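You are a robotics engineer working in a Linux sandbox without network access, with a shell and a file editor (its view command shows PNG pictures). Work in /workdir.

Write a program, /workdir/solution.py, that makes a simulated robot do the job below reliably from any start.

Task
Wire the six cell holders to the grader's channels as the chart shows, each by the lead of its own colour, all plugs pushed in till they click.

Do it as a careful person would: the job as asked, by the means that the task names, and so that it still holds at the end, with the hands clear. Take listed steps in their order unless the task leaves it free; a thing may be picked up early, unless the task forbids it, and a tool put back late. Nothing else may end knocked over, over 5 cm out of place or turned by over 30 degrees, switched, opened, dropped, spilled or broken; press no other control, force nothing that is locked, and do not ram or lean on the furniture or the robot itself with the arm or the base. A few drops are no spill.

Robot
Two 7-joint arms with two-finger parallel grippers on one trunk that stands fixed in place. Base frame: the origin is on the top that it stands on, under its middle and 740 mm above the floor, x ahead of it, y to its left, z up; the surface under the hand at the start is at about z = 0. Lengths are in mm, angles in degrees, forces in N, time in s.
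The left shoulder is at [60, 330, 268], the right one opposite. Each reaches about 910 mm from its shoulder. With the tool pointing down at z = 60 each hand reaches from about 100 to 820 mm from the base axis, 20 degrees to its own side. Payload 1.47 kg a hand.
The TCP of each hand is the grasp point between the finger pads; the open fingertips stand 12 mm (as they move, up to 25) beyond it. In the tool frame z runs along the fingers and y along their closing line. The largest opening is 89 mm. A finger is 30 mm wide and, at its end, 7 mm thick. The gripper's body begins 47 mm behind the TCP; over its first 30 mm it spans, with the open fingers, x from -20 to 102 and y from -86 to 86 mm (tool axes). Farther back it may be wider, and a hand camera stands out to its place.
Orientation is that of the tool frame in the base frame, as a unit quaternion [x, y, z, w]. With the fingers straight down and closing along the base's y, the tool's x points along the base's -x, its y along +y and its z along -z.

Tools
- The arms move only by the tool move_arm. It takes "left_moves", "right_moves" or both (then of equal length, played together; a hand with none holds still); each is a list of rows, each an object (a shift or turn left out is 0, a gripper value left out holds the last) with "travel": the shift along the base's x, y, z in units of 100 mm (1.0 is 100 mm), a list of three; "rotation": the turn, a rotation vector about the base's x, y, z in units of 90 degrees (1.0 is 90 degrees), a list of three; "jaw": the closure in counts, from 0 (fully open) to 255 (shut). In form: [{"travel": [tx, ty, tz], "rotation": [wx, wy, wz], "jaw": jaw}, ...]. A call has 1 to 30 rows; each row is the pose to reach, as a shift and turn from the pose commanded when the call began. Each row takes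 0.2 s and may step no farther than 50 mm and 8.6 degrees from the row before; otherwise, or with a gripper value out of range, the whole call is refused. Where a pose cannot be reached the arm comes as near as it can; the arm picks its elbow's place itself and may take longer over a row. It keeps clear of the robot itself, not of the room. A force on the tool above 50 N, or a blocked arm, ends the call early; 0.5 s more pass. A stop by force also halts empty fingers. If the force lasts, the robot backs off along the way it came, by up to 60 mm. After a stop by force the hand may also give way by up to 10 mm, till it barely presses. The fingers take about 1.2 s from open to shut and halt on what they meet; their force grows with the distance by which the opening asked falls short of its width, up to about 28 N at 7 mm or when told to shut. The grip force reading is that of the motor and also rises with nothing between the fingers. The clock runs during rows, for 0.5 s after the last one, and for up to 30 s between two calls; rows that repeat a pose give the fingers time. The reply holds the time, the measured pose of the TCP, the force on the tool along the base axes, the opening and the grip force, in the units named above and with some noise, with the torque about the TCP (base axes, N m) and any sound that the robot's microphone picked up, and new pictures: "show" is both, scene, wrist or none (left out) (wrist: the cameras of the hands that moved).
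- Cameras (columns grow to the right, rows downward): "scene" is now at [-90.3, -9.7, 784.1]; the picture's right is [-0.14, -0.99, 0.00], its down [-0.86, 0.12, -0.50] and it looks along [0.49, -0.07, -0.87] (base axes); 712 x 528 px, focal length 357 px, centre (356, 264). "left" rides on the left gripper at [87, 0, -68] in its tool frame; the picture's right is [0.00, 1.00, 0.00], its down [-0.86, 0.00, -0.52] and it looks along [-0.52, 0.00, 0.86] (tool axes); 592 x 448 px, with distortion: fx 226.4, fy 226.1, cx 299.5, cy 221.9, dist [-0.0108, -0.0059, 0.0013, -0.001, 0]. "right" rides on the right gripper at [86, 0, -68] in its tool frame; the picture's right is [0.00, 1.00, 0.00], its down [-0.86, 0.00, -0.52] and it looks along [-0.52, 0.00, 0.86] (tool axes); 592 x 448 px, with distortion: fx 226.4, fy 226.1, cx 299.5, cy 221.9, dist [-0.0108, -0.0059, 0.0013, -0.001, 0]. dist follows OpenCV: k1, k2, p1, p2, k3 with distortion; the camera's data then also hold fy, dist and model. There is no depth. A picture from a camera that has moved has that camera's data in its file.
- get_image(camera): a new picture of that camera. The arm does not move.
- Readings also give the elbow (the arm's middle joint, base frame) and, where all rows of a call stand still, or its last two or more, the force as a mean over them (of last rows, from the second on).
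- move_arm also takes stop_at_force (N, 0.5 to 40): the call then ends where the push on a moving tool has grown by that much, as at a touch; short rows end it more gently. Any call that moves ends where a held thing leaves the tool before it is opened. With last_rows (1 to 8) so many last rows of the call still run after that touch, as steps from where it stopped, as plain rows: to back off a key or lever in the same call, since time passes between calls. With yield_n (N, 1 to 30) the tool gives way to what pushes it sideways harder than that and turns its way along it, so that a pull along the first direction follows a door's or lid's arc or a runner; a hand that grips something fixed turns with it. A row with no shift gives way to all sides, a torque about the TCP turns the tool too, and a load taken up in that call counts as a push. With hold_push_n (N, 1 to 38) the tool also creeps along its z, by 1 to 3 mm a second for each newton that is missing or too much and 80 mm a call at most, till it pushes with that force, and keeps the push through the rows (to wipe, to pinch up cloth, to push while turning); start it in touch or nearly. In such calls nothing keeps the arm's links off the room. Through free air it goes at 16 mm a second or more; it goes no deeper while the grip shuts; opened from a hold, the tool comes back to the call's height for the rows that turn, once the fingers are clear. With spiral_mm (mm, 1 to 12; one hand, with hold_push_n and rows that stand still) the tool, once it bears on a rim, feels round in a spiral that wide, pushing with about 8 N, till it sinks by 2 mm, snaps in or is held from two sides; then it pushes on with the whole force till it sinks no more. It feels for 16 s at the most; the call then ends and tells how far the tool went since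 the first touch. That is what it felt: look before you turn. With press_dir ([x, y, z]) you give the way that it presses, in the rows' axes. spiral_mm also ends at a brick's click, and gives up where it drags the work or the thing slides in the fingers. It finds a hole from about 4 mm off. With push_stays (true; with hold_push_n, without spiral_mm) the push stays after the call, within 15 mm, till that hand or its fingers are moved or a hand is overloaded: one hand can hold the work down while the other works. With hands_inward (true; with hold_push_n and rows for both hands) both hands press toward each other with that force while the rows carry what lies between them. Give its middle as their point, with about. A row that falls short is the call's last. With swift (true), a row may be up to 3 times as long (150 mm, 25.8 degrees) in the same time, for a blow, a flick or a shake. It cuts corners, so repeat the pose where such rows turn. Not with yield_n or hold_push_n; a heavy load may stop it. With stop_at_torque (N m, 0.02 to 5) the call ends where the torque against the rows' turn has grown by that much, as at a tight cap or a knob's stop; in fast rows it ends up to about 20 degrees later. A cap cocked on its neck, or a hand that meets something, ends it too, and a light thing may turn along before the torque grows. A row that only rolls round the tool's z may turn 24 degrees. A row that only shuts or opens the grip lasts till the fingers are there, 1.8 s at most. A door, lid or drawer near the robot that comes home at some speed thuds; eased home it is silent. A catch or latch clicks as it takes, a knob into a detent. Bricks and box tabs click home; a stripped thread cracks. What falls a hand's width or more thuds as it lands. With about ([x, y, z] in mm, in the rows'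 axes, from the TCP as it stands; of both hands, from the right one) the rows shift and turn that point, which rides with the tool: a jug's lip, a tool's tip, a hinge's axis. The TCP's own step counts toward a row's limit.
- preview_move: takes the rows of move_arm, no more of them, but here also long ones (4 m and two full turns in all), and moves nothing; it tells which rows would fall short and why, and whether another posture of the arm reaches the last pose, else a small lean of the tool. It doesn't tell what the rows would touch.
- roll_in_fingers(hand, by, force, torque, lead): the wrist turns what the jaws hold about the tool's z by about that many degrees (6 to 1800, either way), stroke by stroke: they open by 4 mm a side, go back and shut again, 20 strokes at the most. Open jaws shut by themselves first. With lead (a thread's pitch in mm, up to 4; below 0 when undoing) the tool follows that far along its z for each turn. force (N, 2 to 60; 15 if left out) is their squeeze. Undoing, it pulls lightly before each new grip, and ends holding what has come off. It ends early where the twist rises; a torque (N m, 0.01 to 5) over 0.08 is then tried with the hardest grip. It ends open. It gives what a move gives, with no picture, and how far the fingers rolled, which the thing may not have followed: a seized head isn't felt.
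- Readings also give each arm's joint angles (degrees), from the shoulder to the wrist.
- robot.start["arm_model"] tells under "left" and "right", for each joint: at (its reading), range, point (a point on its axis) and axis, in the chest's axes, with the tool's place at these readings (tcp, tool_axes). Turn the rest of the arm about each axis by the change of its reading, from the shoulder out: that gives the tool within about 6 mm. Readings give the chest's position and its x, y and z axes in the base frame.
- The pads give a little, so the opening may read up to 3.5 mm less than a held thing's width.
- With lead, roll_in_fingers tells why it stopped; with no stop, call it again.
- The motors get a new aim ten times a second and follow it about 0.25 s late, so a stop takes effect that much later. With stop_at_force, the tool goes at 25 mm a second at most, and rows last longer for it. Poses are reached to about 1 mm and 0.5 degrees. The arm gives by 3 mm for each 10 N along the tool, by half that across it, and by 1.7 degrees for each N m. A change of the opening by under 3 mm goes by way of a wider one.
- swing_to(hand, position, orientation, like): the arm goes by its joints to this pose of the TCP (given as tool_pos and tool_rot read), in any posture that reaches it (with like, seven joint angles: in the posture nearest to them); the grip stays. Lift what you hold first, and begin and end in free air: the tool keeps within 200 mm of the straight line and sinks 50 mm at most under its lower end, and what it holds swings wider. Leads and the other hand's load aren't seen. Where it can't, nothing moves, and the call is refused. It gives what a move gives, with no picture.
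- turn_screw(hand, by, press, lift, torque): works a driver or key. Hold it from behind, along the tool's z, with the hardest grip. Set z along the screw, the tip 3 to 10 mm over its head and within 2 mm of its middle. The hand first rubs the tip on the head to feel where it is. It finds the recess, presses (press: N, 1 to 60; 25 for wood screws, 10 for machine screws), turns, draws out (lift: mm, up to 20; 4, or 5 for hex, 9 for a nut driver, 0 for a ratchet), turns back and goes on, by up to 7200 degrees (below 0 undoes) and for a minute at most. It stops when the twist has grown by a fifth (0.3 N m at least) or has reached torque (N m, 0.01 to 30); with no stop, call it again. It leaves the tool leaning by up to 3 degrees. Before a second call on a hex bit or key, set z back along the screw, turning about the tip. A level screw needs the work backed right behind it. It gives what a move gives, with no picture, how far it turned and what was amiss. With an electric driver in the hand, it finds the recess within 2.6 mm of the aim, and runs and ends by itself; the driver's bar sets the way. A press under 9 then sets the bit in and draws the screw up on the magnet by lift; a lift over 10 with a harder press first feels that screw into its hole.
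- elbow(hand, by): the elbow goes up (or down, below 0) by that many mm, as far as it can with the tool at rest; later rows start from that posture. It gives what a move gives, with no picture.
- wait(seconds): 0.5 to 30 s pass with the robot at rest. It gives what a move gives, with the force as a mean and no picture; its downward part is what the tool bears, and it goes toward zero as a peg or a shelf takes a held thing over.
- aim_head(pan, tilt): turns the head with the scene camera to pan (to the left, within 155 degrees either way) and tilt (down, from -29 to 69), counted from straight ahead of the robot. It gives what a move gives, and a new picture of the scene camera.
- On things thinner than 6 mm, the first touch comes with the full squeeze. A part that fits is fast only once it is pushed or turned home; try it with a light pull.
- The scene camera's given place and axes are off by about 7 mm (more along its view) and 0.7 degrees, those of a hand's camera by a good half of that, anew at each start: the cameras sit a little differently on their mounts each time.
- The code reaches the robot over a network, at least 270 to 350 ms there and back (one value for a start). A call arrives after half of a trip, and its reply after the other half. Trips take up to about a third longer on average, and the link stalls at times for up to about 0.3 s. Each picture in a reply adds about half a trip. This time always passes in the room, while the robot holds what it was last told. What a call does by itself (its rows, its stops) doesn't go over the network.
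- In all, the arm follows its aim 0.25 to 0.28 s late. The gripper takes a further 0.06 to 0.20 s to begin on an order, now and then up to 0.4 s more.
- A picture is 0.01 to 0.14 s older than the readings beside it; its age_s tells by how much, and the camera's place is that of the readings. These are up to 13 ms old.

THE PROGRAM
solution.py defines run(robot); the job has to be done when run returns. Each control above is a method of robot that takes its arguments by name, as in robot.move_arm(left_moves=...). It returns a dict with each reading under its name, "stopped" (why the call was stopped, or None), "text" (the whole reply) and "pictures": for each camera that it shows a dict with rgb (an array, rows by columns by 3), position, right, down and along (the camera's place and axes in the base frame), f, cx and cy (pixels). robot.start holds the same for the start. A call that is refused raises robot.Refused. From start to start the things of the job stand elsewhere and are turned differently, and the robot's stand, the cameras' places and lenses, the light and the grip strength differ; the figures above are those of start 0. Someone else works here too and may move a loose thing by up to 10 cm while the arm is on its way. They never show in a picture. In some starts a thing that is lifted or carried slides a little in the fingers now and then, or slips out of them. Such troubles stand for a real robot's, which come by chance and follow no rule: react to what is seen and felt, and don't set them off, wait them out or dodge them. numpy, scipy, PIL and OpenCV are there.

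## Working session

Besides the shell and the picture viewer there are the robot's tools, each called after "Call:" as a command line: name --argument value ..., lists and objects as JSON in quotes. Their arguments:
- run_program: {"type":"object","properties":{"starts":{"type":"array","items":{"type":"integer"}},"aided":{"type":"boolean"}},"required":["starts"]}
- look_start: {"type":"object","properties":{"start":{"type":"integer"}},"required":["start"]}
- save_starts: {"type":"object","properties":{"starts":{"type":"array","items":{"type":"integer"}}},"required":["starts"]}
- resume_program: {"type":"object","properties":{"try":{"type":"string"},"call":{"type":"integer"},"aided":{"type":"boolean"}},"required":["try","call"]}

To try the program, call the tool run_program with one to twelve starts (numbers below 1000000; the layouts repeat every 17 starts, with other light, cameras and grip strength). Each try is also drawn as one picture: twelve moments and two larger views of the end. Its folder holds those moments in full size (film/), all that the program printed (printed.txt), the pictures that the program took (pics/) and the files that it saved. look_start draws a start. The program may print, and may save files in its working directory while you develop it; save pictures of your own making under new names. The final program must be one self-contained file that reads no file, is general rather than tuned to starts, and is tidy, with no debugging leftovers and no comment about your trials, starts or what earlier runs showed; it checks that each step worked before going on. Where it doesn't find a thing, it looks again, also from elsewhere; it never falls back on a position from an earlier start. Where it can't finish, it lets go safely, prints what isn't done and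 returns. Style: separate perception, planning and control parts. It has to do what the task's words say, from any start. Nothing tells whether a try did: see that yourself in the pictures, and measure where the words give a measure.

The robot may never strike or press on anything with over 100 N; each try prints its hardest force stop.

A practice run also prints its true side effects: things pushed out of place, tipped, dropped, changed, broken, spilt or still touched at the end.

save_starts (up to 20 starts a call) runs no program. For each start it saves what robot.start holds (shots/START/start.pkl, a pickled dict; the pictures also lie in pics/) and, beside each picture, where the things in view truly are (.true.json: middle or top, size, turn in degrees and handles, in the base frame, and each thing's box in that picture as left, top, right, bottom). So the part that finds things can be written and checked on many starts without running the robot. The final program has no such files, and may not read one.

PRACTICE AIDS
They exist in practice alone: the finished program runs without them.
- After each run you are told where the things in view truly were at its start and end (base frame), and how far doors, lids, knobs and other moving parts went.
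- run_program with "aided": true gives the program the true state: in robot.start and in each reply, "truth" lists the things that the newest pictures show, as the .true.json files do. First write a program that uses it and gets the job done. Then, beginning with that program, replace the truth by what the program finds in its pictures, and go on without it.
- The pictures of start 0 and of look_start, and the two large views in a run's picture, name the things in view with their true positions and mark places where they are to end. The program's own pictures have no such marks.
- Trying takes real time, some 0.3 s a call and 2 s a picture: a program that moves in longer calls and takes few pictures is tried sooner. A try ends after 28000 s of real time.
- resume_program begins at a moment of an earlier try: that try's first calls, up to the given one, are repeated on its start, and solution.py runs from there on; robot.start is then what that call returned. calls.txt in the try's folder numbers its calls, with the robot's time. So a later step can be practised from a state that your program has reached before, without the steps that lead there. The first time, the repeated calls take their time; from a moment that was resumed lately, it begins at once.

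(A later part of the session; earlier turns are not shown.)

```bash
cd /workdir; cat src/f_job.py
```

```text
# ======================================================================================
# The job
# ======================================================================================

PLUG_WIDTHS = (11.0, 15.8)
CABLE_WIDTHS = (1.0, 6.0)
STEP_COST = 260.0  # of one more step, in the planner's costs
DRAW_LENGTHS = (80, 130, 190, 250)
LONGEST_DRAW = 200  # that the rest of a lead allows once its other end is seated
PUSH_FORCE = 20.0
WIDEST_GAP = 2.5
HEAD_AIMS = ((-5, 55), (-18, 48), (8, 48), (-5, 66))
MOST_ROUNDS = 60


class Job:
    def __init__(self, robot):
        self.rig = Rig(robot)
        self.hands = {side: Hand(self.rig, side) for side in SIDES}
        self.hand = None
        self.rail = self.planner = self.overview = None
        self.wanted = {}  # the lead's colour for each socket
        self.seated = set()
        self.doubted = set()  # seated, but perhaps pulled off their catch since
        self.plugs = []
        self.failed = []  # plugs and pieces of cable that could not be taken, and by which sides
        self.vain_searches = 0
        self.draws = dict.fromkeys(COLOURS, 0)  # since a plug of that lead last went in
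        self.hauls = dict.fromkeys(COLOURS, 0)
        self.hold = None  # the frame of the held plug in the tool frame

    # ---- getting to know the bench ----

    def survey(self):
        for hand in self.hands.values():
            hand.travel(parking_pose(hand.side), opening=FULL_OPENING)
            hand.straighten()
        rail, chart = self.read_bench()
        self.wanted = {**rail.holder_colours, **dict(zip(CHANNELS, chart))}
        self.rail = self.locate_sockets(rail)
        self.planner = Planner(self.rail, [hand.arm for hand in self.hands.values()])

    def read_bench(self):
        for pan, tilt in HEAD_AIMS:
            view = View(self.rig.call("aim_head", pan=pan, tilt=tilt)["pictures"]["scene"])
            rail = find_rail(view)
            chart = rail and read_chart(view, rail)
            log("scene", rail and (rail.frame.origin, rail.frame.heading, list(rail.holder_colours.values())), chart)
            if chart:
                return rail, chart
        raise GiveUp("the holders or the chart could not be made out")

    def locate_sockets(self, rail):
        shots = []
        for side in SIDES:
            hand = self.use(side)
            for number in range(len(calibration_poses(rail, side))):
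                picture = hand.picture_from(calibration_poses(rail, side)[number], height=0)
                shots.append((side, picture, hand.solids()))
                if len(shots) == 1:
                    rail = snap_rail(View(picture), rail) or rail
        rail, mounts, agreeing = calibrate(shots, rail)
        log("calibrated", rail.frame.origin, rail.frame.heading, mounts, agreeing, np.abs(rail.offsets).max())
        if min(agreeing.values()) < 10:
            raise GiveUp("the sockets could not be made out")
        for side, mount in mounts.items():
            self.hands[side].mount = mount
        return rail

    def use(self, side):
        """The hand of this side, once the other one is out of its way."""
        if self.hand and self.hand.side != side:
            self.hand.travel(parking_pose(self.hand.side), height=160)
            self.hand.straighten()
        self.hand = self.hands[side]
        return self.hand

    def bench_view(self, picture):
        """A view with the robot, the rail and the seated plugs masked."""
        solids = self.hand.solids() + self.rail.solids()
        solids += [arm.shoulder.to_base(corners(*ARM_FOOT)) for arm in self.planner.arms]
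        solids += [self.rail.seated_plug(index).to_base(PLUG_ROOM) for index in self.seated]
        return View(picture, self.hand.mount, solids)

    def sockets(self, colour):
        own = {index for index, wanted in self.wanted.items() if wanted == colour}
        return Sockets(open=sorted(own - self.seated), filled=sorted(own & self.seated))

    def obstacles(self, but=None):
        """The seated plugs and the loose ones, except the one that lies where this plug does."""
        loose = [plug.frame for plug in self.plugs if not (but and but.is_same(plug, 11))]
        return Obstacles([self.rail.seated_plug(index) for index in self.seated], loose)

    def others(self, colour):
        """The seated plugs, and the loose ones of other leads."""
        return replace(self.obstacles(), loose=[plug.frame for plug in self.plugs if plug.colour != colour])

    def look_closely(self, task):
        """Views of a task's place from three sides."""
        hand = self.hand
        poses = self.planner.close_looks(hand.arm, task.target.frame.origin,
                                         hand.arm.angles(task.grasp.pose)[0])
        if poses is None:
            raise OutOfReach("there is no room to look")
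        return [self.bench_view(hand.picture_from(pose, height=120, opening=FULL_OPENING))
                for pose in poses]

    # ---- choosing what to do next ----

    def wire(self):
        for _ in range(MOST_ROUNDS):
            task = None
            try:
                if self.rig.heard("pop"):
                    self.doubted |= self.seated
                    self.inspect()
                if self.seated == set(self.wanted) and self.all_fast():
                    return
                task = self.next_task()
                log("task", type(task).__name__, task.target.colour, task.target.frame.origin, task.target.frame.heading, task.grasp.arm.side, task.grasp.arm.angles(task.grasp.pose), getattr(task, "socket", None) if isinstance(task, Pick) else task.target.along, getattr(task, "direct", None), "cost", task.cost, "HAUL" * getattr(task, "haul", False))
                self.use(task.grasp.arm.side)
                if isinstance(task, Pick):
                    self.plug_in(task)
                else:
                    self.draw_out(task)
            except Setback as reason:
                log("SETBACK", reason)
                if task:
                    sides = [task.grasp.arm.side] if isinstance(reason, OutOfReach) else list(SIDES)
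                    self.failed.append((task.target, sides))
                self.let_go()
        raise GiveUp("too many attempts were needed")

    def next_task(self):
        """The best thing to do; while a plug of its lead is not seen, look from elsewhere first."""
        ahead = self.rail.frame.origin[1]
        middle = np.mean([plug.frame.origin[1] for plug in self.plugs] or [ahead])
        for side, y, height in ((self.hand.side, middle, 330), ("left", 240, 300),
                                ("right", -240, 300), ("right", ahead, 290)):
            task = self.best_task(side, y, height)
            if task and len(self.plugs_of(task.target.colour)) >= len(self.sockets(task.target.colour).open):
                break
        if task:
            return task
        self.vain_searches += 1
        if self.vain_searches > 3:
            raise GiveUp("no lead that can be taken is to be seen")
        self.inspect()
        raise Setback("a plug is missing")

    def best_task(self, side, y, height):
        """Look over the bench from there; returns the best thing to do, or None."""
        hand = self.use(side)
        picture = hand.picture_from(overview_pose(self.rail, side, y, height), opening=FULL_OPENING)
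        self.overview = self.bench_view(picture)
        hand.straighten()
        colours = [colour for colour in COLOURS if self.sockets(colour).open]
        self.plugs = find_plugs(self.overview, self.rail, colours)
        log("plugs", [(p.colour, *p.frame.origin[:2].round().tolist(), round(p.frame.heading), round(p.body, 1)) for p in self.plugs])
        ranks = self.planner.ranks(self.plugs, {colour: self.sockets(colour).both for colour in colours})
        log("ranks", {k: round(float(v), 1) for k, v in ranks.items()})
        tasks = [replace(task, cost=task.cost + STEP_COST * ranks[colour] - self.priority(colour))
                 for colour in colours
                 for task in (*self.picks_of(colour), *self.draws_of(colour), *self.restarts_of(colour))]
        return min(tasks, key=lambda task: task.cost, default=None)

    def priority(self, colour):
        """A lead that has been begun comes first."""
        return STEP_COST * (5 * bool(self.sockets(colour).filled) + bool(self.draws[colour]))

    def plugs_of(self, colour):
        return [plug for plug in self.plugs if plug.colour == colour]

    def picks_of(self, colour):
        sockets, plugs = self.sockets(colour), self.plugs_of(colour)
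        for plug in plugs:
            twin = next((other for other in plugs if other is not plug), None)
            for pick in self.planner.picks(plug, sockets.open, self.obstacles(but=plug)):
                haul = not sockets.filled and not (twin and self.is_handy(twin, pick))
                risk = 0.4 * (1 - plug.body) + 0.2 * min(crossings(self.overview, plug), 2)
                risk += 0.7 if haul else 0.6 * self.planner.overhangs(pick.socket, twin) if twin else 0.0
                risk += 1.2 * self.failures(plug, pick.grasp.arm.side)
                yield replace(pick, cost=pick.cost + STEP_COST * risk, haul=haul)

    def is_handy(self, plug, earlier):
        """Whether a plug can be taken from where it lies once its lead's other one is in."""
        obstacles = Obstacles([*self.obstacles().seated, self.rail.seated_plug(earlier.socket)],
                              [other.frame for other in self.plugs if other.colour != plug.colour])
        last_socket = self.sockets(plug.colour).other_than(earlier.socket)
        return (plug.body > 0.7 and not any(self.failures(plug, side) for side in SIDES)
                and any(self.planner.picks(plug, [last_socket], obstacles)))

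    def draws_of(self, colour):
        view, draws = self.overview, self.draws[colour]
        longest = LONGEST_DRAW if self.sockets(colour).filled else CABLE_LENGTH
        for trace, arm in product(self.traces(colour), self.planner.arms):
            pieces = [(replace(spot, clutter=spot.clutter + self.failures(spot, arm.side)), NO_CABLES)
                      for spot in cable_spots(view, colour, trace) if spot.along < longest]
            draw = self.planner.draw(pieces, DRAW_LENGTHS[draws % len(DRAW_LENGTHS)], self.obstacles(), [arm])
            if draw:
                yield replace(draw, cost=0.6 * draw.cost + STEP_COST * (1 + 0.6 * draws))

    def traces(self, colour):
        """A lead's cable from each loose end on, as far as it can be followed."""
        view, plugs = self.overview, self.plugs_of(colour)
        traces = [trace_cable(view, colour, plug.frame, self.rail.bench_z, 280) for plug in plugs]
        hard = self.vain_searches or any(self.failures(plug, side) > 1 for plug, side in product(plugs, SIDES))
        return traces + (trace_anywhere(view, self.rail, colour) if hard and not self.sockets(colour).filled else [])

    def restarts_of(self, colour):
        """Taking a lead's seated plug out again, to pull the rest free by that."""
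        for socket in self.sockets(colour).filled:
            plug, grasp = Plug(colour, self.rail.seated_plug(socket)), self.planner.pressing_grasp(socket)
            risk = 2.2 + 0.7 * self.hauls[colour] + self.failures(plug, grasp.arm.side)
            yield Pick(plug, grasp, socket, True, STEP_COST * risk, haul=True)

    def failures(self, target, side):
        """How often an arm has failed to take this plug or piece of cable at this place."""
        return sum(type(other) is type(target) and other.is_same(target, 25) and side in sides
                   for other, sides in self.failed)

    # ---- plugging in ----

    def plug_in(self, task):
        if task.socket in self.seated:
            self.unplug(task.socket)
        else:
            task = self.aim(task)
            self.grip_plug(task.grasp)
        start = self.hand.pose
        try:
            if task.haul and task.direct:
                self.haul(task)
            for spiral in (4, 7) if task.direct else ():
                if self.insert(task.socket, spiral):
                    self.seated.add(task.socket)
                    self.draws[task.target.colour] = 0
                    return
        except Snag:
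            self.lay_down(start)
            raise
        except Setback:
            if self.hold is None:
                raise
        self.lay_aside(task.target)

    def aim(self, task):
        """Take a close look at the plug; returns the task as that look has it."""
        hand, planned, bench_z = self.hand, task.target, self.rail.bench_z
        views = self.look_closely(task)
        plug = fit_plug(views, planned.colour, planned.frame.origin, bench_z, 22)
        log("close look", plug.frame.origin, plug.frame.heading, "dip", plug.frame.dip, plug.body, plug.boot)
        if not plug.clear:
            raise Setback("the plug is no longer there")
        cables = find_cables(views, level_frame(plug.frame.origin, plug.frame.heading), bench_z)
        self.plugs = [other for other in self.plugs if not planned.is_same(other, 11)] + [plug]
        obstacles = replace(self.obstacles(but=plug), cables=about_plug(cables, plug))
        pick = min(self.planner.picks(plug, [task.socket], obstacles, [hand.arm]), default=None,
                   key=lambda pick: pick.cost + hand.miss(pick.grasp.pose) / 30)
        if pick is None:
            raise OutOfReach("the plug has no room")
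        log("grasp", hand.arm.angles(pick.grasp.pose), "opening", pick.grasp.opening, "z", pick.grasp.pose.origin[2], "sweep", pick.grasp.sweep @ plug.frame.axes[:, 0], "hindrance", pick.grasp.hindrance, "direct", pick.direct)
        patience = 8 * self.failures(planned, hand.side) + 4 * self.draws[planned.colour]
        if pick.grasp.hindrance > 8 + patience:
            raise Setback("cables lie about the plug")
        return replace(pick, haul=task.haul)

    def come_down(self, pose, opening):
        """Lower the open fingers to a pose, the last bit gently."""
        hand, above = self.hand, backed(pose, 16)
        hand.travel(backed(pose, HOVER), height=120, opening=opening)
        hand.move(above, stride=20, stop_at_force=2 * SAFE_PULL)
        if not hand.settle(above, 1.0):
            raise OutOfReach("the grasp is out of reach")
        hand.move(backed(pose, 4), backed(pose, 3), backed(pose, 2), backed(pose, 1), pose,
                  stride=4.5, stop_at_force=6)
        log("down", pose.to_local(hand.pose.origin), hand.reading("force"))
        if hand.pose.to_local(pose.origin)[2] > 3.2:
            raise Setback("something is under the fingers")

    def slide(self, pose):
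        """Slide the lowered fingers to a pose; tells whether they got there."""
        for _ in range(2):
            if self.hand.miss(pose) > 4:
                self.hand.move(pose, stride=6, stop_at_force=SAFE_PULL)
        log("slid", pose.to_local(self.hand.pose.origin), self.hand.reading("force"))
        return self.hand.miss(pose) < 4

    def grip_plug(self, grasp):
        hand = self.hand
        self.come_down(grasp.entry, grasp.opening)
        if grasp.sweep.any() and not self.slide(grasp.pose):
            raise Setback("the cables do not give way")
        hold = hand.pose.holding(grasp.pose.carrying(grasp.hold))
        hand.set_fingers(0)
        log("gripped", hand.opening, hand.pose.origin - grasp.pose.origin, hold.origin)
        if not PLUG_WIDTHS[0] < hand.opening < PLUG_WIDTHS[1]:
            raise Setback("the fingers did not close on the plug alone")
        self.hold = Frame(hold.origin * [1, 0, 1], grasp.hold.axes)
        hand.move(moved(hand.pose, 5 * UP), stride=3)

    def unplug(self, socket):
        hand, grasp = self.hand, self.planner.pressing_grasp(socket)
        self.come_down(grasp.pose, grasp.opening)
        hand.set_fingers(0)
        log("gripped", hand.opening)
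        if hand.opening < PLUG_WIDTHS[0]:
            self.seated.discard(socket)
        if not PLUG_WIDTHS[0] < hand.opening < PLUG_WIDTHS[1]:
            raise Setback("the fingers did not close on the plug alone")
        out = moved(hand.pose, -25 * self.rail.frame.axes[:, 0])
        hand.move(out, stride=3, stop_at_force=PUSH_FORCE)
        log("note unplugged", hand.miss(out), self.rig.sounds)
        if not self.rig.heard("pop") and hand.miss(out) > 5:
            self.doubted.add(socket)
            raise Setback("the plug does not come out")
        self.seated.discard(socket)
        self.hold = grasp.hold

    def carry_through(self, poses):
        for pose in poses:
            arrived = self.hand.carry(pose)
            if self.hand.opening < PLUG_WIDTHS[0]:
                self.hold = None
                raise Setback("the plug slipped out")
            if not arrived:
                raise Snag("the lead is caught")

    def carry_over(self, goal):
        self.carry_through(self.hand.way_to(goal, CARRY_HEIGHT))

    def haul(self, task):
        """Pull a whole lead out by the held plug, and lay it on top of the others."""
        hand, colour = self.hand, task.target.colour
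        self.hauls[colour] += 1
        up, down = self.planner.hauling_way(hand.arm, hand.pose, self.hold, task.socket,
                                            self.sockets(colour).other_than(task.socket),
                                            lambda frames: crowding(self.overview, frames, 45, but=colour))
        log("haul", up[-1].carrying(squared(self.hold)).to_base(HANGING_TAIL))
        try:
            self.carry_through(up)
        except Snag:
            log("note snag at", hand.pose.origin)
            down = down[-1:]
        dev_look(self)
        hand.move(*down, stride=14, stop_at_force=SAFE_PULL)

    def check_hold(self, socket):
        """See how the plug sits in the fingers before its socket."""
        hand, level = self.hand, squared(self.hold)
        self.carry_over(self.planner.staging_pose(socket, level))
        seen = find_held_plug(View(hand.picture(), hand.mount), hand.pose.carrying(level))
        log("held", hand.opening, seen, level.origin)
        if seen is None:
            raise Setback("the plug cannot be made out between the fingers")
        rise, tip = seen
        self.hold = level.carrying(Frame(rise * UP, turn("y", tip)))

    def insert(self, socket, spiral):
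        """Push the plug home and let go of it; tells whether it clicked."""
        hand, inward = self.hand, self.rail.frame.axes[:, 0]
        self.check_hold(socket)
        home = self.planner.insertion_pose(socket, self.hold, self.obstacles())
        if home is None:
            log("sits badly")
            raise Setback("the plug sits badly in the fingers")
        before = moved(home, -15 * inward)
        self.carry_over(before)
        hand.settle(before, 0.7)
        self.rig.heard("snap")
        hand.push(inward, PUSH_FORCE, spiral)
        log("pushed", hand.pose.origin - home.origin, self.rig.sounds, hand.opening)
        if self.rig.heard("snap") and (home.origin - hand.pose.origin) @ inward < 8:
            hand.set_fingers(WIDE_OPENING)
            self.hold = None
            return True
        hand.move(moved(hand.pose, -20 * inward), stride=5)
        return False

    # ---- laying things down ----

    def resting_pose(self, colour, hold, near, obstacles, tail):
        return self.planner.resting_pose(self.hand.arm, hold, near, self.sockets(colour), obstacles,
                                         lambda frames: crowding(self.overview, frames, tail, but=colour))

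    def lay_aside(self, plug):
        """Lay the held plug in the open, so that it can be gripped anew."""
        pose = self.resting_pose(plug.colour, squared(self.hold), self.hand.pose,
                                 self.obstacles(but=plug), 60)
        if pose is None:
            raise Setback("there is no place for the plug")
        log("lay aside", pose.origin)
        ahead = pose.carrying(squared(self.hold)).axes[:, 0]
        self.carry_over(moved(pose, 45 * UP - 45 * ahead))
        self.carry_through([moved(pose, 14 * UP)])
        self.let_go()

    def lay_down(self, pose):
        """Take what is held back to where it was gripped."""
        above = moved(pose, 14 * UP)
        height = min(self.hand.pose.origin[2], CARRY_HEIGHT)
        self.hand.move(*self.hand.way_to(above, height), stride=25, stop_at_force=SAFE_PULL)
        self.let_go()

    def let_go(self):
        """Lower what the fingers hold till it nearly touches the bench, and open them."""
        hand = self.hand
        if self.hold is not None:
            depth = max(self.hold.origin[2] + BODY_HALF[2], fingertip_depth(14) + 2)
            hand.move(at_height(hand.pose, self.rail.bench_z + depth + 1), stride=6, stop_at_force=4)
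            self.hold = None
        if hand.gripping:
            hand.set_fingers(max(hand.opening + 8, NARROW_OPENING + 3))

    def draw_out(self, task):
        hand, colour = self.hand, task.target.colour
        self.draws[colour] += 1
        cables = find_cables(self.look_closely(task), task.target.frame, self.rail.bench_z)
        task = self.planner.draw(list(cable_pieces(cables, task.target)), task.target.along,
                                 self.obstacles(), [hand.arm])
        log("cable", task and (task.target.frame.origin, task.target.frame.heading, task.target.along, task.grasp.hindrance))
        if task is None or task.grasp.hindrance > 3 * self.draws[colour] + 2:
            raise Setback("the cable does not lie free there")
        goal = self.resting_pose(colour, task.grasp.hold, task.grasp.pose, self.others(colour),
                                 task.target.along + 20)
        if goal is None:
            raise OutOfReach("there is no room to draw the lead out")
        self.come_down(task.grasp.pose, task.grasp.opening)
        hand.set_fingers(0)
        log("cable gripped", hand.opening, hand.pose.origin - task.grasp.pose.origin, hand.reading("force"), "goal", goal.origin, goal.to_base(task.grasp.hold.origin))
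        if not CABLE_WIDTHS[0] < hand.opening < CABLE_WIDTHS[1]:
            raise Setback("the fingers did not close on the cable alone")
        self.hold = task.grasp.hold
        hand.move(moved(hand.pose, 5 * UP), stride=3)
        for pose in self.planner.drawing_way(task, goal, self.sockets(colour)):
            if not hand.carry(pose):
                raise Setback("the lead is caught")
        self.let_go()

    # ---- checking ----

    def inspect(self):
        """Look at all sockets from above, and press each plug that does not look home."""
        unsure = {}
        for side, group in zip(("left", "left", "right"), np.reshape(range(len(SOCKET_Y)), (3, -1))):
            hand = self.use(side)
            picture = hand.picture_from(inspection_pose(self.rail, group), opening=FULL_OPENING)
            for index in map(int, group):
                gap = socket_gap(View(picture, hand.mount), self.rail, index, self.wanted[index])
                if (gap is None or gap > WIDEST_GAP) if index in self.seated else gap is not None:
                    unsure[index] = gap or 0.0
        for index, gap in unsure.items():
            self.press(index, gap)

    def press(self, socket, gap=0.0):
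        """Feel whether a socket has its plug, and push that home."""
        inward = self.rail.frame.axes[:, 0]
        grasp = self.planner.pressing_grasp(socket)
        hand, pose = self.use(grasp.arm.side), moved(grasp.pose, -gap * inward)
        self.come_down(pose, grasp.opening)
        hand.set_fingers(0)
        gripped = hand.opening > PLUG_WIDTHS[0]
        if gripped:
            hand.push(inward, PUSH_FORCE, 1)
        log("pressed", socket, gap, hand.opening, hand.pose.origin - grasp.pose.origin, self.rig.sounds)
        hand.set_fingers(WIDE_OPENING)
        self.doubted.discard(socket)
        (self.seated.add if gripped else self.seated.discard)(socket)

    def all_fast(self):
        for socket in sorted(self.doubted & self.seated):
            self.press(socket)
        self.inspect()
        return self.seated == set(self.wanted) and "pop" not in "".join(self.rig.sounds)

    def finish(self):
        if self.hand:
            self.let_go()
            self.hand.travel(parking_pose(self.hand.side), height=160)

    def left_to_do(self):
        names = [f"the {colour} plug of "
                 + (f"channel {CHANNELS.index(index) + 1}" if index in CHANNELS else "its holder")
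                 for index, colour in sorted(self.wanted.items())
                 if index not in self.seated - self.doubted]
        return ", ".join(names) or ("the last check" if self.wanted else "all of the wiring")


def run(robot):
    job = Job(robot)
    try:
        job.survey()
        job.wire()
        print("All six leads are plugged in as the chart shows.")
    except (GiveUp, Setback, robot.Refused) as reason:
        print(f"Not done: {job.left_to_do()} ({reason}).")
    try:
        job.finish()
    except (Setback, robot.Refused) as reason:
        print(f"The arm is not parked ({reason}).")
    log("END", sorted(job.seated), "failed", len(job.failed))
```

```bash
cd /workdir; cat src/d_planning.py
```

```text
# ======================================================================================
# Planning
# ======================================================================================

SIDES = {"left": 1, "right": -1}
CAMERA_IN_TOOL = np.array([87.0, 0.0, -68.0])
WRIST_IN_TOOL = np.array([0.0, 0.0, -240.0])
REACH = 700.0  # of the wrist from the shoulder
HIGH_REACH = 670.0  # the same, high above the shoulder
NEAREST = 185.0  # of the TCP to the axis of its arm's foot
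NEAREST_TO_OTHER = 148.0
NEAREST_CAMERA = 120.0
WRIST_TURN = (16.0, 318.0)  # of the hand from the line of its arm, outward
CRUISE_HEIGHT = 130.0
CARRY_HEIGHT = 100.0
HAULING_HEIGHT = 572.0
HOVER = 50.0
ROLLS = (7, -7, 12, -12, 16, -16, 19, -19, 22, -22, 25, -25)
WIDE_OPENING, NARROW_OPENING, CABLE_OPENING = 28.0, 20.0, 16.0
LOW_TIPS, HIGH_TIPS = 1.8, 4.4  # above the bench; the high ones clear a cable that lies on it
CLOSE_VIEWS = (((15, 0, 190), -8), ((-65, 55, 190), 0), ((-65, -55, 190), 0))  # camera, pitch
CLOSE_SHIFTS = ((0, 0), (0, 45), (0, -45), (-45, 0), (-30, 90), (-30, -90), (-90, 0))
SWEEPS = range(5, 61, 5)
GRIP_BEHIND_MIDDLE = 6.5
STAGING_DISTANCE = 100.0
DEEPEST_HOLD = 27.0  # of the plug's axis beyond the TCP
HANGING_TAIL = np.array([-50.0, 0.0, 0.0])  # where the cable of a lifted plug hangs, in its frame
OPEN_BENCH = 170.0  # so far from the sockets, cables can be lifted clear of the seated plugs


def tool_pose(position, yaw=0.0, pitch=0.0, roll=0.0):
    """With all angles 0 the fingers point down and the camera looks ahead."""
    lean = Rotation.from_euler("ZYX", [yaw, -pitch, roll], degrees=True).as_matrix()
    return Frame(np.asarray(position, float), lean @ FINGERS_DOWN)


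def viewpoint(camera, yaw=0.0, pitch=0.0):
    """The tool pose that puts the hand's camera at a place."""
    axes = tool_pose(camera, yaw, pitch).axes
    return Frame(np.asarray(camera, float) - axes @ CAMERA_IN_TOOL, axes)


def moved(pose, shift):
    return Frame(pose.origin + shift, pose.axes)


def backed(pose, distance):
    """Drawn back along the fingers."""
    return moved(pose, -distance * pose.axes[:, 2])


def at_height(pose, height):
    return Frame(np.r_[pose.origin[:2], height], pose.axes)


def parking_pose(side):
    return tool_pose([290, 470 * SIDES[side], 320], 60 * SIDES[side])


def ready_pose(side):
    return tool_pose([290, 150 * SIDES[side], 280], 20 * SIDES[side])


def calibration_poses(rail, side):
    """Views of the sockets from several sides; the first allows for a roughly known rail."""
    sign = SIDES[side]
    views = (((-190, 0, 165), 0, 10), ((-135, 40, 110), 0, 0), ((-180, 65, 85), 5, 28),
             ((-110, -75, 150), 55, 0), ((-120, 40, 165), 25, -14), ((-130, 170, 110), 30, 5))
    return [viewpoint(rail.frame.to_base(np.multiply(camera, [1, sign, 1])),
                      rail.frame.heading + sign * yaw, pitch) for camera, yaw, pitch in views]


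def overview_pose(rail, side, y, height=330):
    y = SIDES[side] * np.clip(SIDES[side] * y, -150, 240)
    return viewpoint([max(rail.frame.origin[0] - 205, 195), y, height], pitch=-7)


def inspection_pose(rail, indices):
    """The camera straight above the boots of these sockets' plugs."""
    camera = rail.frame.to_base([-30, SOCKET_Y[indices].mean(), 145])
    return viewpoint(camera, rail.frame.heading + 180, -12)


def pose_for(plug_frame, hold):
    """The tool pose that brings a plug, held so in the tool frame, to a frame."""
    axes = plug_frame.axes @ hold.axes.T
    return Frame(plug_frame.origin - axes @ hold.origin, axes)


def square_axes(backward):
    """The axes of a plug that lies square in the fingers, in the tool frame."""
    return FINGERS_DOWN @ turn("z", 180 * backward)


def squared(hold):
    return Frame(hold.origin, square_axes(hold.axes[0, 0] > 0))


@cache
def loop_shapes(first, second):
    """Outlines that the slack of a lead between two sockets may take, in the rail's frame."""
    angles = np.linspace(0, np.pi, 25)
    share = angles / (2 * np.pi) + (1 - np.cos(angles)) / 4
    across = SOCKET_Y[first] + share * (SOCKET_Y[second] - SOCKET_Y[first])
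    return [np.float32([[60, across[0]],
                        *zip(-45 - depth * np.sin(angles), across + skew * np.sin(angles) ** 2),
                        [60, across[-1]]])
            for depth, skew in product((55, 85, 130, 185), (-35, 0, 35))]


@cache
def hand_points(opening):
    return np.concatenate([edge_points(part, 7) for part in hand_parts(opening) + [CAMERA_HOUSING]])


@dataclass(frozen=True)
class Arm:
    """Where an arm can hold its hand."""

    side: str
    shoulder: Frame

    def azimuth(self, pose):
        return heading_of(pose.origin - self.shoulder.origin)

    def radius(self, pose):
        return np.linalg.norm((pose.origin - self.shoulder.origin)[:2])

    def angles(self, pose):
        """Yaw, pitch and roll; the yaw is counted the way that this arm's wrist can turn."""
        yaw, tilt, roll = Rotation.from_matrix(pose.axes @ FINGERS_DOWN).as_euler("ZYX", degrees=True)
        middle = self.azimuth(pose) + 150.0 * SIDES[self.side]
        return np.array([middle + wrapped(yaw - middle), -tilt, roll])

    def stretch(self, pose):
        return np.linalg.norm(pose.to_base(WRIST_IN_TOOL) - self.shoulder.origin)

    def wrist_turn(self, pose):
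        return SIDES[self.side] * (self.angles(pose)[0] - self.azimuth(pose))

    def reaches(self, pose, spare=0.0):
        return (self.radius(pose) > NEAREST + spare and self.stretch(pose) < REACH - spare
                and WRIST_TURN[0] < self.wrist_turn(pose) < WRIST_TURN[1])

    def raised(self, pose, height):
        """A pose at a greater height, and as much nearer to the shoulder as that takes."""
        inward = (self.shoulder.origin - pose.origin) * [1, 1, 0]
        poses = [moved(at_height(pose, height), share * inward) for share in np.linspace(0, 0.6, 25)]
        return next((pose for pose in poses if self.stretch(pose) < HIGH_REACH), poses[-1])

    def posture(self, pose):
        """Rough joint angles that hold a pose with the elbow up and a little outward."""
        inward = -SIDES[self.side] * self.azimuth(pose)
        return [inward + 25.0, -30.0, -25.0, 130.0, -10.0, 80.0, self.wrist_turn(pose) - 180.0]


@dataclass
class Grasp:
    """The fingers come down so far off the pose, and slide to it; that sweeps cables away."""

    arm: Arm
    pose: Frame
    hold: Frame
    opening: float
    cost: float
    sweep: np.ndarray = field(default_factory=lambda: np.zeros(3))
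    hindrance: float = 0.0

    @property
    def entry(self):
        return moved(self.pose, self.sweep)

    def among(self, cables):
        """The grasp with the length of cable that the fingers would meet on their way down.

        What comes between the pads counts most; under the tips a cable is only pushed down.
        """
        x, y, z = self.entry.to_local(cables).T
        reached = ramp(fingertip_depth(self.opening) - z + CABLE_RADIUS, 0.3, 2.5) * (np.abs(x) < 16)
        weights = np.interp(np.abs(y) - self.opening / 2, (0, 2, 7.5, 9), (1, 0.25, 0.25, 0))
        length = cable_length(reached * weights)
        return replace(self, hindrance=length, cost=self.cost + 12 * length)


@dataclass
class Pick:
    """Take a plug to a socket; unless direct, only to where it can be gripped for that."""

    target: Plug
    grasp: Grasp
    socket: int
    direct: bool
    cost: float
    haul: bool = False  # on the way, pull the whole lead out and lay its other plug in the open


@dataclass
class Draw:
    """Take a lead by its cable, draw its end out from where it lies and lay it in the open."""

    target: Spot
    grasp: Grasp
    cost: float


@dataclass
class Sockets:
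    """The sockets of one lead."""

    open: list
    filled: list

    @property
    def both(self):
        return tuple(sorted(self.open + self.filled))

    def other_than(self, socket):
        return sum(self.both) - socket


@dataclass
class Obstacles:
    """The frames of plugs, and points of cables."""

    seated: list
    loose: list
    cables: np.ndarray = field(default_factory=NO_CABLES.copy)


class Planner:
    """Chooses grasps and places that the arms can reach without touching anything else."""

    def __init__(self, rail, arms):
        self.rail, self.arms = rail, arms

    def clearance(self, pose, opening, plugs):
        """The least distance from the hand to the fixed things and to plugs at these frames."""
        points = pose.to_base(hand_points(round(opening)))
        boxes = [(self.rail.frame, *box) for box in RAIL_BOXES]
        boxes += [(arm.shoulder, *ARM_FOOT) for arm in self.arms]
        boxes += [(level_frame([0, 0, 0], 0), *HEAD_POST)]
        boxes += [(frame, (BOOT_END, -6.5, -6.5), (PIN_TIP - 4, 6.5, 6.5)) for frame in plugs
                  if np.linalg.norm(frame.origin - pose.origin) < 110]
        return min(np.linalg.norm(np.maximum(np.maximum(low - local, local - high), 0), axis=1).min()
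                   for frame, low, high in boxes for local in [frame.to_local(points)])

    def within_reach(self, arm, pose):
        camera = Frame(pose.to_base(CAMERA_IN_TOOL), pose.axes)
        return arm.reaches(pose) and all(
            other.radius(pose) > NEAREST_TO_OTHER and other.radius(camera) > NEAREST_CAMERA
            for other in self.arms)

    def has_room(self, grasp, obstacles):
        poses = [backed(grasp.entry, distance) for distance in (0, 15, 30)]
        poses += [grasp.pose] * bool(grasp.sweep.any())
        return self.within_reach(grasp.arm, grasp.entry) and all(
            self.clearance(pose, grasp.opening, obstacles.seated + obstacles.loose) > 1.5
            for pose in poses)

    def close_looks(self, arm, point, yaw):
        """Poses that show a place of the bench from three sides, with about this yaw."""
        hidden_from = max(-self.rail.frame.to_local(point)[0] - 30, 0)
        for shift, twist in product(CLOSE_SHIFTS, sorted(range(-180, 180, 20), key=abs)):
            around = level_frame(np.r_[point[:2], self.rail.bench_z], yaw + twist)
            poses = [viewpoint(around.to_base(np.add(camera, [*shift, 0])), around.heading, pitch)
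                     for camera, pitch in CLOSE_VIEWS]
            if all(self.rail.frame.to_local(pose.to_base(CAMERA_IN_TOOL))[0] < hidden_from
                   and self.within_reach(arm, pose) and self.clearance(pose, FULL_OPENING, []) > 12
                   for pose in poses):
                return poses
        return None

    # ---- the order of the leads ----

    def harm(self, sockets, plug, its_sockets):
        """The extra steps that a loose plug is likely to need once a lead hangs between these
        sockets: that may come to lie on it, or around it and hold it back on a long way."""
        place = self.rail.frame.to_local(plug.frame.origin)
        depths = np.array([cv2.pointPolygonTest(loop, place[:2].tolist(), True)
                           for loop in loop_shapes(*sockets)])
        apart = abs(SOCKET_Y[list(sockets)].mean() - SOCKET_Y[list(its_sockets)].mean())
        covered = ramp(np.abs(depths), 35, 15) * (0.7 + ramp(-place[0], 110, 60))
        return np.mean(covered + ramp(depths, -25, 0) * apart / 330)

    def ranks(self, plugs, sockets):
        """For each lead, the extra steps that it would cost in all to do it first.

        sockets holds the pair of each lead that is still to be done.
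        """
        harms = {(first, later): sum(self.harm(sockets[first], plug, sockets[later])
                                     for plug in plugs if plug.colour == later)
                 for first, later in permutations(sockets, 2)}
        totals = {order: sum(harms[pair] for pair in combinations(order, 2))
                  for order in permutations(sockets)}
        return {colour: min(total for order, total in totals.items() if order[0] == colour)
                - min(totals.values()) for colour in sockets}

    def overhangs(self, socket, plug):
        """How much a plug in this socket and its tail would hang over a loose one (0 to 1)."""
        x, y, _ = self.rail.socket(socket).to_local(plug.frame.origin)
        return ramp(abs(y), 55, 25) * ramp(-x, 150, 80)

    # ---- plugs ----

    def grasp_at(self, arm, frame, backward, roll, opening, tip_gap):
        """The fingers astride the plug's body, their tips so far above its lower face."""
        rolled = frame.axes @ turn("x", roll)
        raised = BODY_HALF[2] * (np.cos(np.radians(roll)) + abs(np.sin(np.radians(roll))) - 1)
        frame = Frame(frame.origin + 0.8 * raised * UP, rolled)
        height = fingertip_depth(opening) + tip_gap - BODY_HALF[2]
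        pose = Frame(frame.to_base([-GRIP_BEHIND_MIDDLE, 0, height]), rolled @ square_axes(backward).T)
        lowest = pose.to_base(hand_points(round(opening)))[:, 2].min()
        pose = backed(pose, max(self.rail.bench_z + tip_gap - lowest, 0) / rolled[2, 2])
        cost = 3 * abs(roll) + 0.15 * roll ** 2 + 5 * backward + 8 * (opening < WIDE_OPENING) + 3 * tip_gap
        return Grasp(arm, pose, pose.holding(frame), opening, cost)

    def plug_grasp(self, arm, frame, backward, obstacles):
        """The best grasp that has room, or None."""
        openings = (WIDE_OPENING, NARROW_OPENING)
        low, high = ([self.grasp_at(arm, frame, backward, 0, opening, tip_gap) for opening in openings]
                     for tip_gap in (LOW_TIPS, HIGH_TIPS))
        if not self.within_reach(arm, low[0].pose):
            return None
        rolled = [self.grasp_at(arm, frame, backward, roll, NARROW_OPENING, LOW_TIPS * (abs(roll) < 10))
                  for roll in ROLLS]
        x, y, z = frame.to_local(obstacles.cables).T
        on_top = cable_length((np.abs(x) < PIN_TIP) & (np.abs(y) < 5) & (z > 1))
        plain = [replace(grasp, cost=grasp.cost + 9 * on_top) for grasp in low + high + rolled]
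        swept = [replace(grasp, sweep=offset * direction(frame.heading),
                         cost=grasp.cost + 50 + 0.3 * offset)
                 for grasp, offset in product(high, SWEEPS) if len(obstacles.cables)]
        grasps = sorted((grasp.among(obstacles.cables) for grasp in plain + swept),
                        key=lambda grasp: grasp.cost)
        return next((grasp for grasp in grasps
                     if grasp.hold.origin[2] < DEEPEST_HOLD and self.has_room(grasp, obstacles)), None)

    def awkwardness(self, arm, pose):
        """A cost for being stretched out or near the foot of either arm."""
        apart = min(arm.radius(pose) for arm in self.arms)
        return 0.3 * max(arm.stretch(pose) - 600, 0) + 0.6 * max(NEAREST + 60 - apart, 0)

    def picks(self, plug, sockets, obstacles, arms=None):
        """The ways to bring a plug to one of these sockets; both arms reach the channels."""
        for arm, backward in product(arms or self.arms, (False, True)):
            grasp = self.plug_grasp(arm, plug.frame, backward, obstacles)
            for socket in sockets if grasp else ():
                pose = pose_for(self.rail.seated_plug(socket), grasp.hold)
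                swing = abs(arm.angles(pose)[0] - arm.angles(grasp.pose)[0])
                direct = arm.reaches(pose)
                cost = (grasp.cost + 0.15 * swing + 100 * (not direct) + 60 * (socket in HOLDERS)
                        + self.awkwardness(arm, pose) + self.awkwardness(arm, grasp.pose))
                if swing < 200 or len(sockets) > 1:
                    yield Pick(plug, grasp, socket, direct, cost)

    def goes_straight(self, frame, sockets, obstacles):
        """Whether a plug at this frame could be gripped well for one of these sockets."""
        return any(pick.direct and pick.grasp.opening == WIDE_OPENING
                   for pick in self.picks(Plug("", frame), sockets, obstacles))

    def staging_frame(self, socket):
        return moved(self.rail.socket(socket), -STAGING_DISTANCE * self.rail.frame.axes[:, 0])

    def staging_pose(self, socket, hold):
        return at_height(pose_for(self.staging_frame(socket), squared(hold)), CARRY_HEIGHT)

    def insertion_pose(self, socket, hold, obstacles):
        """The tool's pose with the plug home, or None if the plug sits too badly for that.

        A slightly tipped plug straightens itself in the socket; only the rest is made up for.
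        """
        level = squared(hold).axes
        tip = Rotation.from_matrix(level.T @ hold.axes).as_rotvec(degrees=True)[1]
        axes = level @ turn("y", tip - np.clip(tip, -6, 4))
        straightened = Frame(hold.to_base([PIN_TIP, 0, 0]) - PIN_TIP * axes[:, 0], axes)
        pose = pose_for(self.rail.seated_plug(socket), straightened)
        fits = abs(tip) < 25 and hold.origin[2] < DEEPEST_HOLD
        return pose if fits and self.clearance(pose, 13, obstacles.seated) > 0.5 else None

    def pressing_grasp(self, socket):
        """A grasp of the plug that sits in a socket."""
        grasps = []
        for arm, backward in product(self.arms, (False, True)):
            axes = square_axes(backward)
            hold = Frame(axes @ [GRIP_BEHIND_MIDDLE + 1, 0, -20], axes)
            pose = pose_for(self.rail.seated_plug(socket), hold)
            cost = arm.stretch(pose) + 10 * backward + 1000 * (not arm.reaches(pose))
            grasps.append(Grasp(arm, pose, hold, WIDE_OPENING, cost))
        return min(grasps, key=lambda grasp: grasp.cost)

    # ---- cables ----

    def cable_grasp(self, arm, spot, backward):
        """The fingers astride a cable; the hold tells where its plug lies once it is laid out."""
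        tips = max(spot.frame.origin[2] - 6, self.rail.bench_z + 0.2)
        pose = Frame(np.r_[spot.frame.origin[:2], tips + fingertip_depth(CABLE_OPENING)],
                     spot.frame.axes @ square_axes(backward).T)
        axes = square_axes(backward)
        hold = Frame(axes @ [0.9 * spot.along, 0, BODY_HALF[2] - fingertip_depth(CABLE_OPENING)], axes)
        return Grasp(arm, pose, hold, CABLE_OPENING, 5 * backward + self.awkwardness(arm, pose))

    def draw(self, pieces, along, obstacles, arms=None):
        """The best way to take a cable about so far from its plug, or None.

        pieces holds spots, each with the points of the other cables about it.
        """
        draws = [Draw(spot, grasp, grasp.cost + 500 * spot.clutter + 0.6 * abs(spot.along - along))
                 for (spot, cables), arm, backward in product(pieces, arms or self.arms, (False, True))
                 for grasp in [self.cable_grasp(arm, spot, backward).among(cables)]]
        return next((draw for draw in sorted(draws, key=lambda draw: draw.cost)
                     if self.has_room(draw.grasp, obstacles)), None)

    def leashed(self, pose, sockets, along):
        """A pose, brought as near to a lead's seated end as a grip so far from the loose one needs."""
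        for index in sockets.filled:
            span = pose.origin - self.rail.socket(index).origin
            leash = 0.85 * (CABLE_LENGTH - along)
            level = np.sqrt(max(leash ** 2 - span[2] ** 2, 50.0 ** 2))
            pose = moved(pose, -span * [1, 1, 0] * max(1 - level / np.linalg.norm(span[:2]), 0))
        return pose

    def in_the_open(self, arm, pose):
        """A pose, shifted away from the rail toward the open bench as far as the arm gets."""
        lacking = max(OPEN_BENCH + self.rail.frame.to_local(pose.origin)[0], 0)
        poses = [moved(pose, -shift * self.rail.frame.axes[:, 0]) for shift in np.linspace(lacking, 0, 8)]
        return next((pose for pose in poses if self.within_reach(arm, pose)), poses[-1])

    def drawing_way(self, draw, goal, sockets):
        """Out, up till the plug hangs free, across, and down on an arc that keeps its cable taut."""
        along, hold = draw.target.along, draw.grasp.hold
        ahead = goal.to_base(hold.origin * [1, 1, 0]) - goal.origin
        height = goal.origin[2] + along + 50
        out = self.in_the_open(draw.grasp.arm, at_height(draw.grasp.pose, CARRY_HEIGHT))
        arc = [moved(goal, ahead * (1 - np.sin(angle)) + (0.85 * along * np.cos(angle) + 10) * UP)
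               for angle in np.radians([0, 30, 60, 90])]
        way = [at_height(draw.grasp.pose, CARRY_HEIGHT - 20), out, at_height(out, height),
               at_height(arc[0], height), *arc]
        return [self.leashed(pose, sockets, along) for pose in way]

    def remoteness(self, places):
        """A cost for laying a plug so near to the robot that it may end out of reach."""
        feet = [np.linalg.norm((places - arm.shoulder.origin)[:, :2], axis=1) for arm in self.arms]
        return 2.0 * np.maximum(NEAREST + 90 - np.min(feet, 0), 0) + 2.5 * np.maximum(200 - places[:, 0], 0)

    def hauling_way(self, arm, start, hold, socket, last_socket, crowding):
        """The way up that lifts a lead by one plug till it hangs free, and the way down that sets
        the other plug on a free place and lays the cable from there toward the socket."""
        end = self.staging_pose(socket, hold)
        tail = end.carrying(squared(hold)).to_base(HANGING_TAIL)
        places = self.rail.frame.to_base([[-distance, y, BODY_HALF[2] - SOCKET_HEIGHT] for distance, y
                                          in product(range(130, 271, 20), range(-420, 421, 20))])
        spans = np.linalg.norm((places - tail)[:, :2], axis=1)
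        tops = [at_height(moved(end, place - tail), HAULING_HEIGHT) for place in places]
        costs = (self.remoteness(places) + 0.5 * np.abs(spans - 250)
                 + 0.5 * np.linalg.norm(places - self.rail.socket(last_socket).origin, axis=1)
                 + [1000 * (arm.stretch(top) > HIGH_REACH or not self.within_reach(arm, top)) for top in tops])
        costs += sum(1500 * crowding([level_frame(place, heading) for place in places])
                     for heading in range(0, 360, 90))
        best = costs.argmin()
        out = self.in_the_open(arm, at_height(start, CARRY_HEIGHT + 20))
        up = [at_height(start, CARRY_HEIGHT), out, *(arm.raised(out, z) for z in (400, HAULING_HEIGHT))]
        touching = self.rail.bench_z + CABLE_LENGTH
        return [*up, tops[best]], [at_height(tops[best], touching), at_height(end, touching - spans[best]), end]

    def resting_pose(self, arm, hold, near, sockets, obstacles, crowding):
        """The tool pose that lays a held plug on a free place of the bench, not far from where
        it is now, from where it can go straight to one of its sockets; None if there is none."""
        frames = [self.rail.frame.carrying(level_frame([-distance, y, BODY_HALF[2] - SOCKET_HEIGHT], heading))
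                  for distance, y, heading in product(range(90, 311, 20), range(-420, 421, 20),
                                                      range(0, 360, 45))]
        along = abs(hold.origin[0])
        landings = np.array([frame.origin + along * UP for frame in frames])
        hands = np.array([pose_for(frame, hold).origin for frame in frames])
        costs = np.linalg.norm((hands - near.origin)[:, :2], axis=1) + 6000 * crowding(frames)
        costs += self.remoteness(landings) + 0.4 * np.linalg.norm(landings - self.rail.socket(sockets.open[0]).origin, axis=1)
        for index, places in product(sockets.filled, (landings, hands)):
            span = np.linalg.norm(places - self.rail.socket(index).origin, axis=1)
            costs += 6 * np.maximum(span - 0.8 * (CABLE_LENGTH - along), 0)
        for index in np.argsort(costs)[:500]:
            pose = pose_for(frames[index], hold)
            if (arm.reaches(pose, spare=20) and self.awkwardness(arm, pose) < 25
                    and abs(arm.angles(pose)[0] - arm.angles(near)[0]) < 150
                    and self.clearance(pose, WIDE_OPENING, obstacles.seated + obstacles.loose) > 8
                    and self.goes_straight(frames[index], sockets.open, obstacles)):
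                return pose
        return None
```

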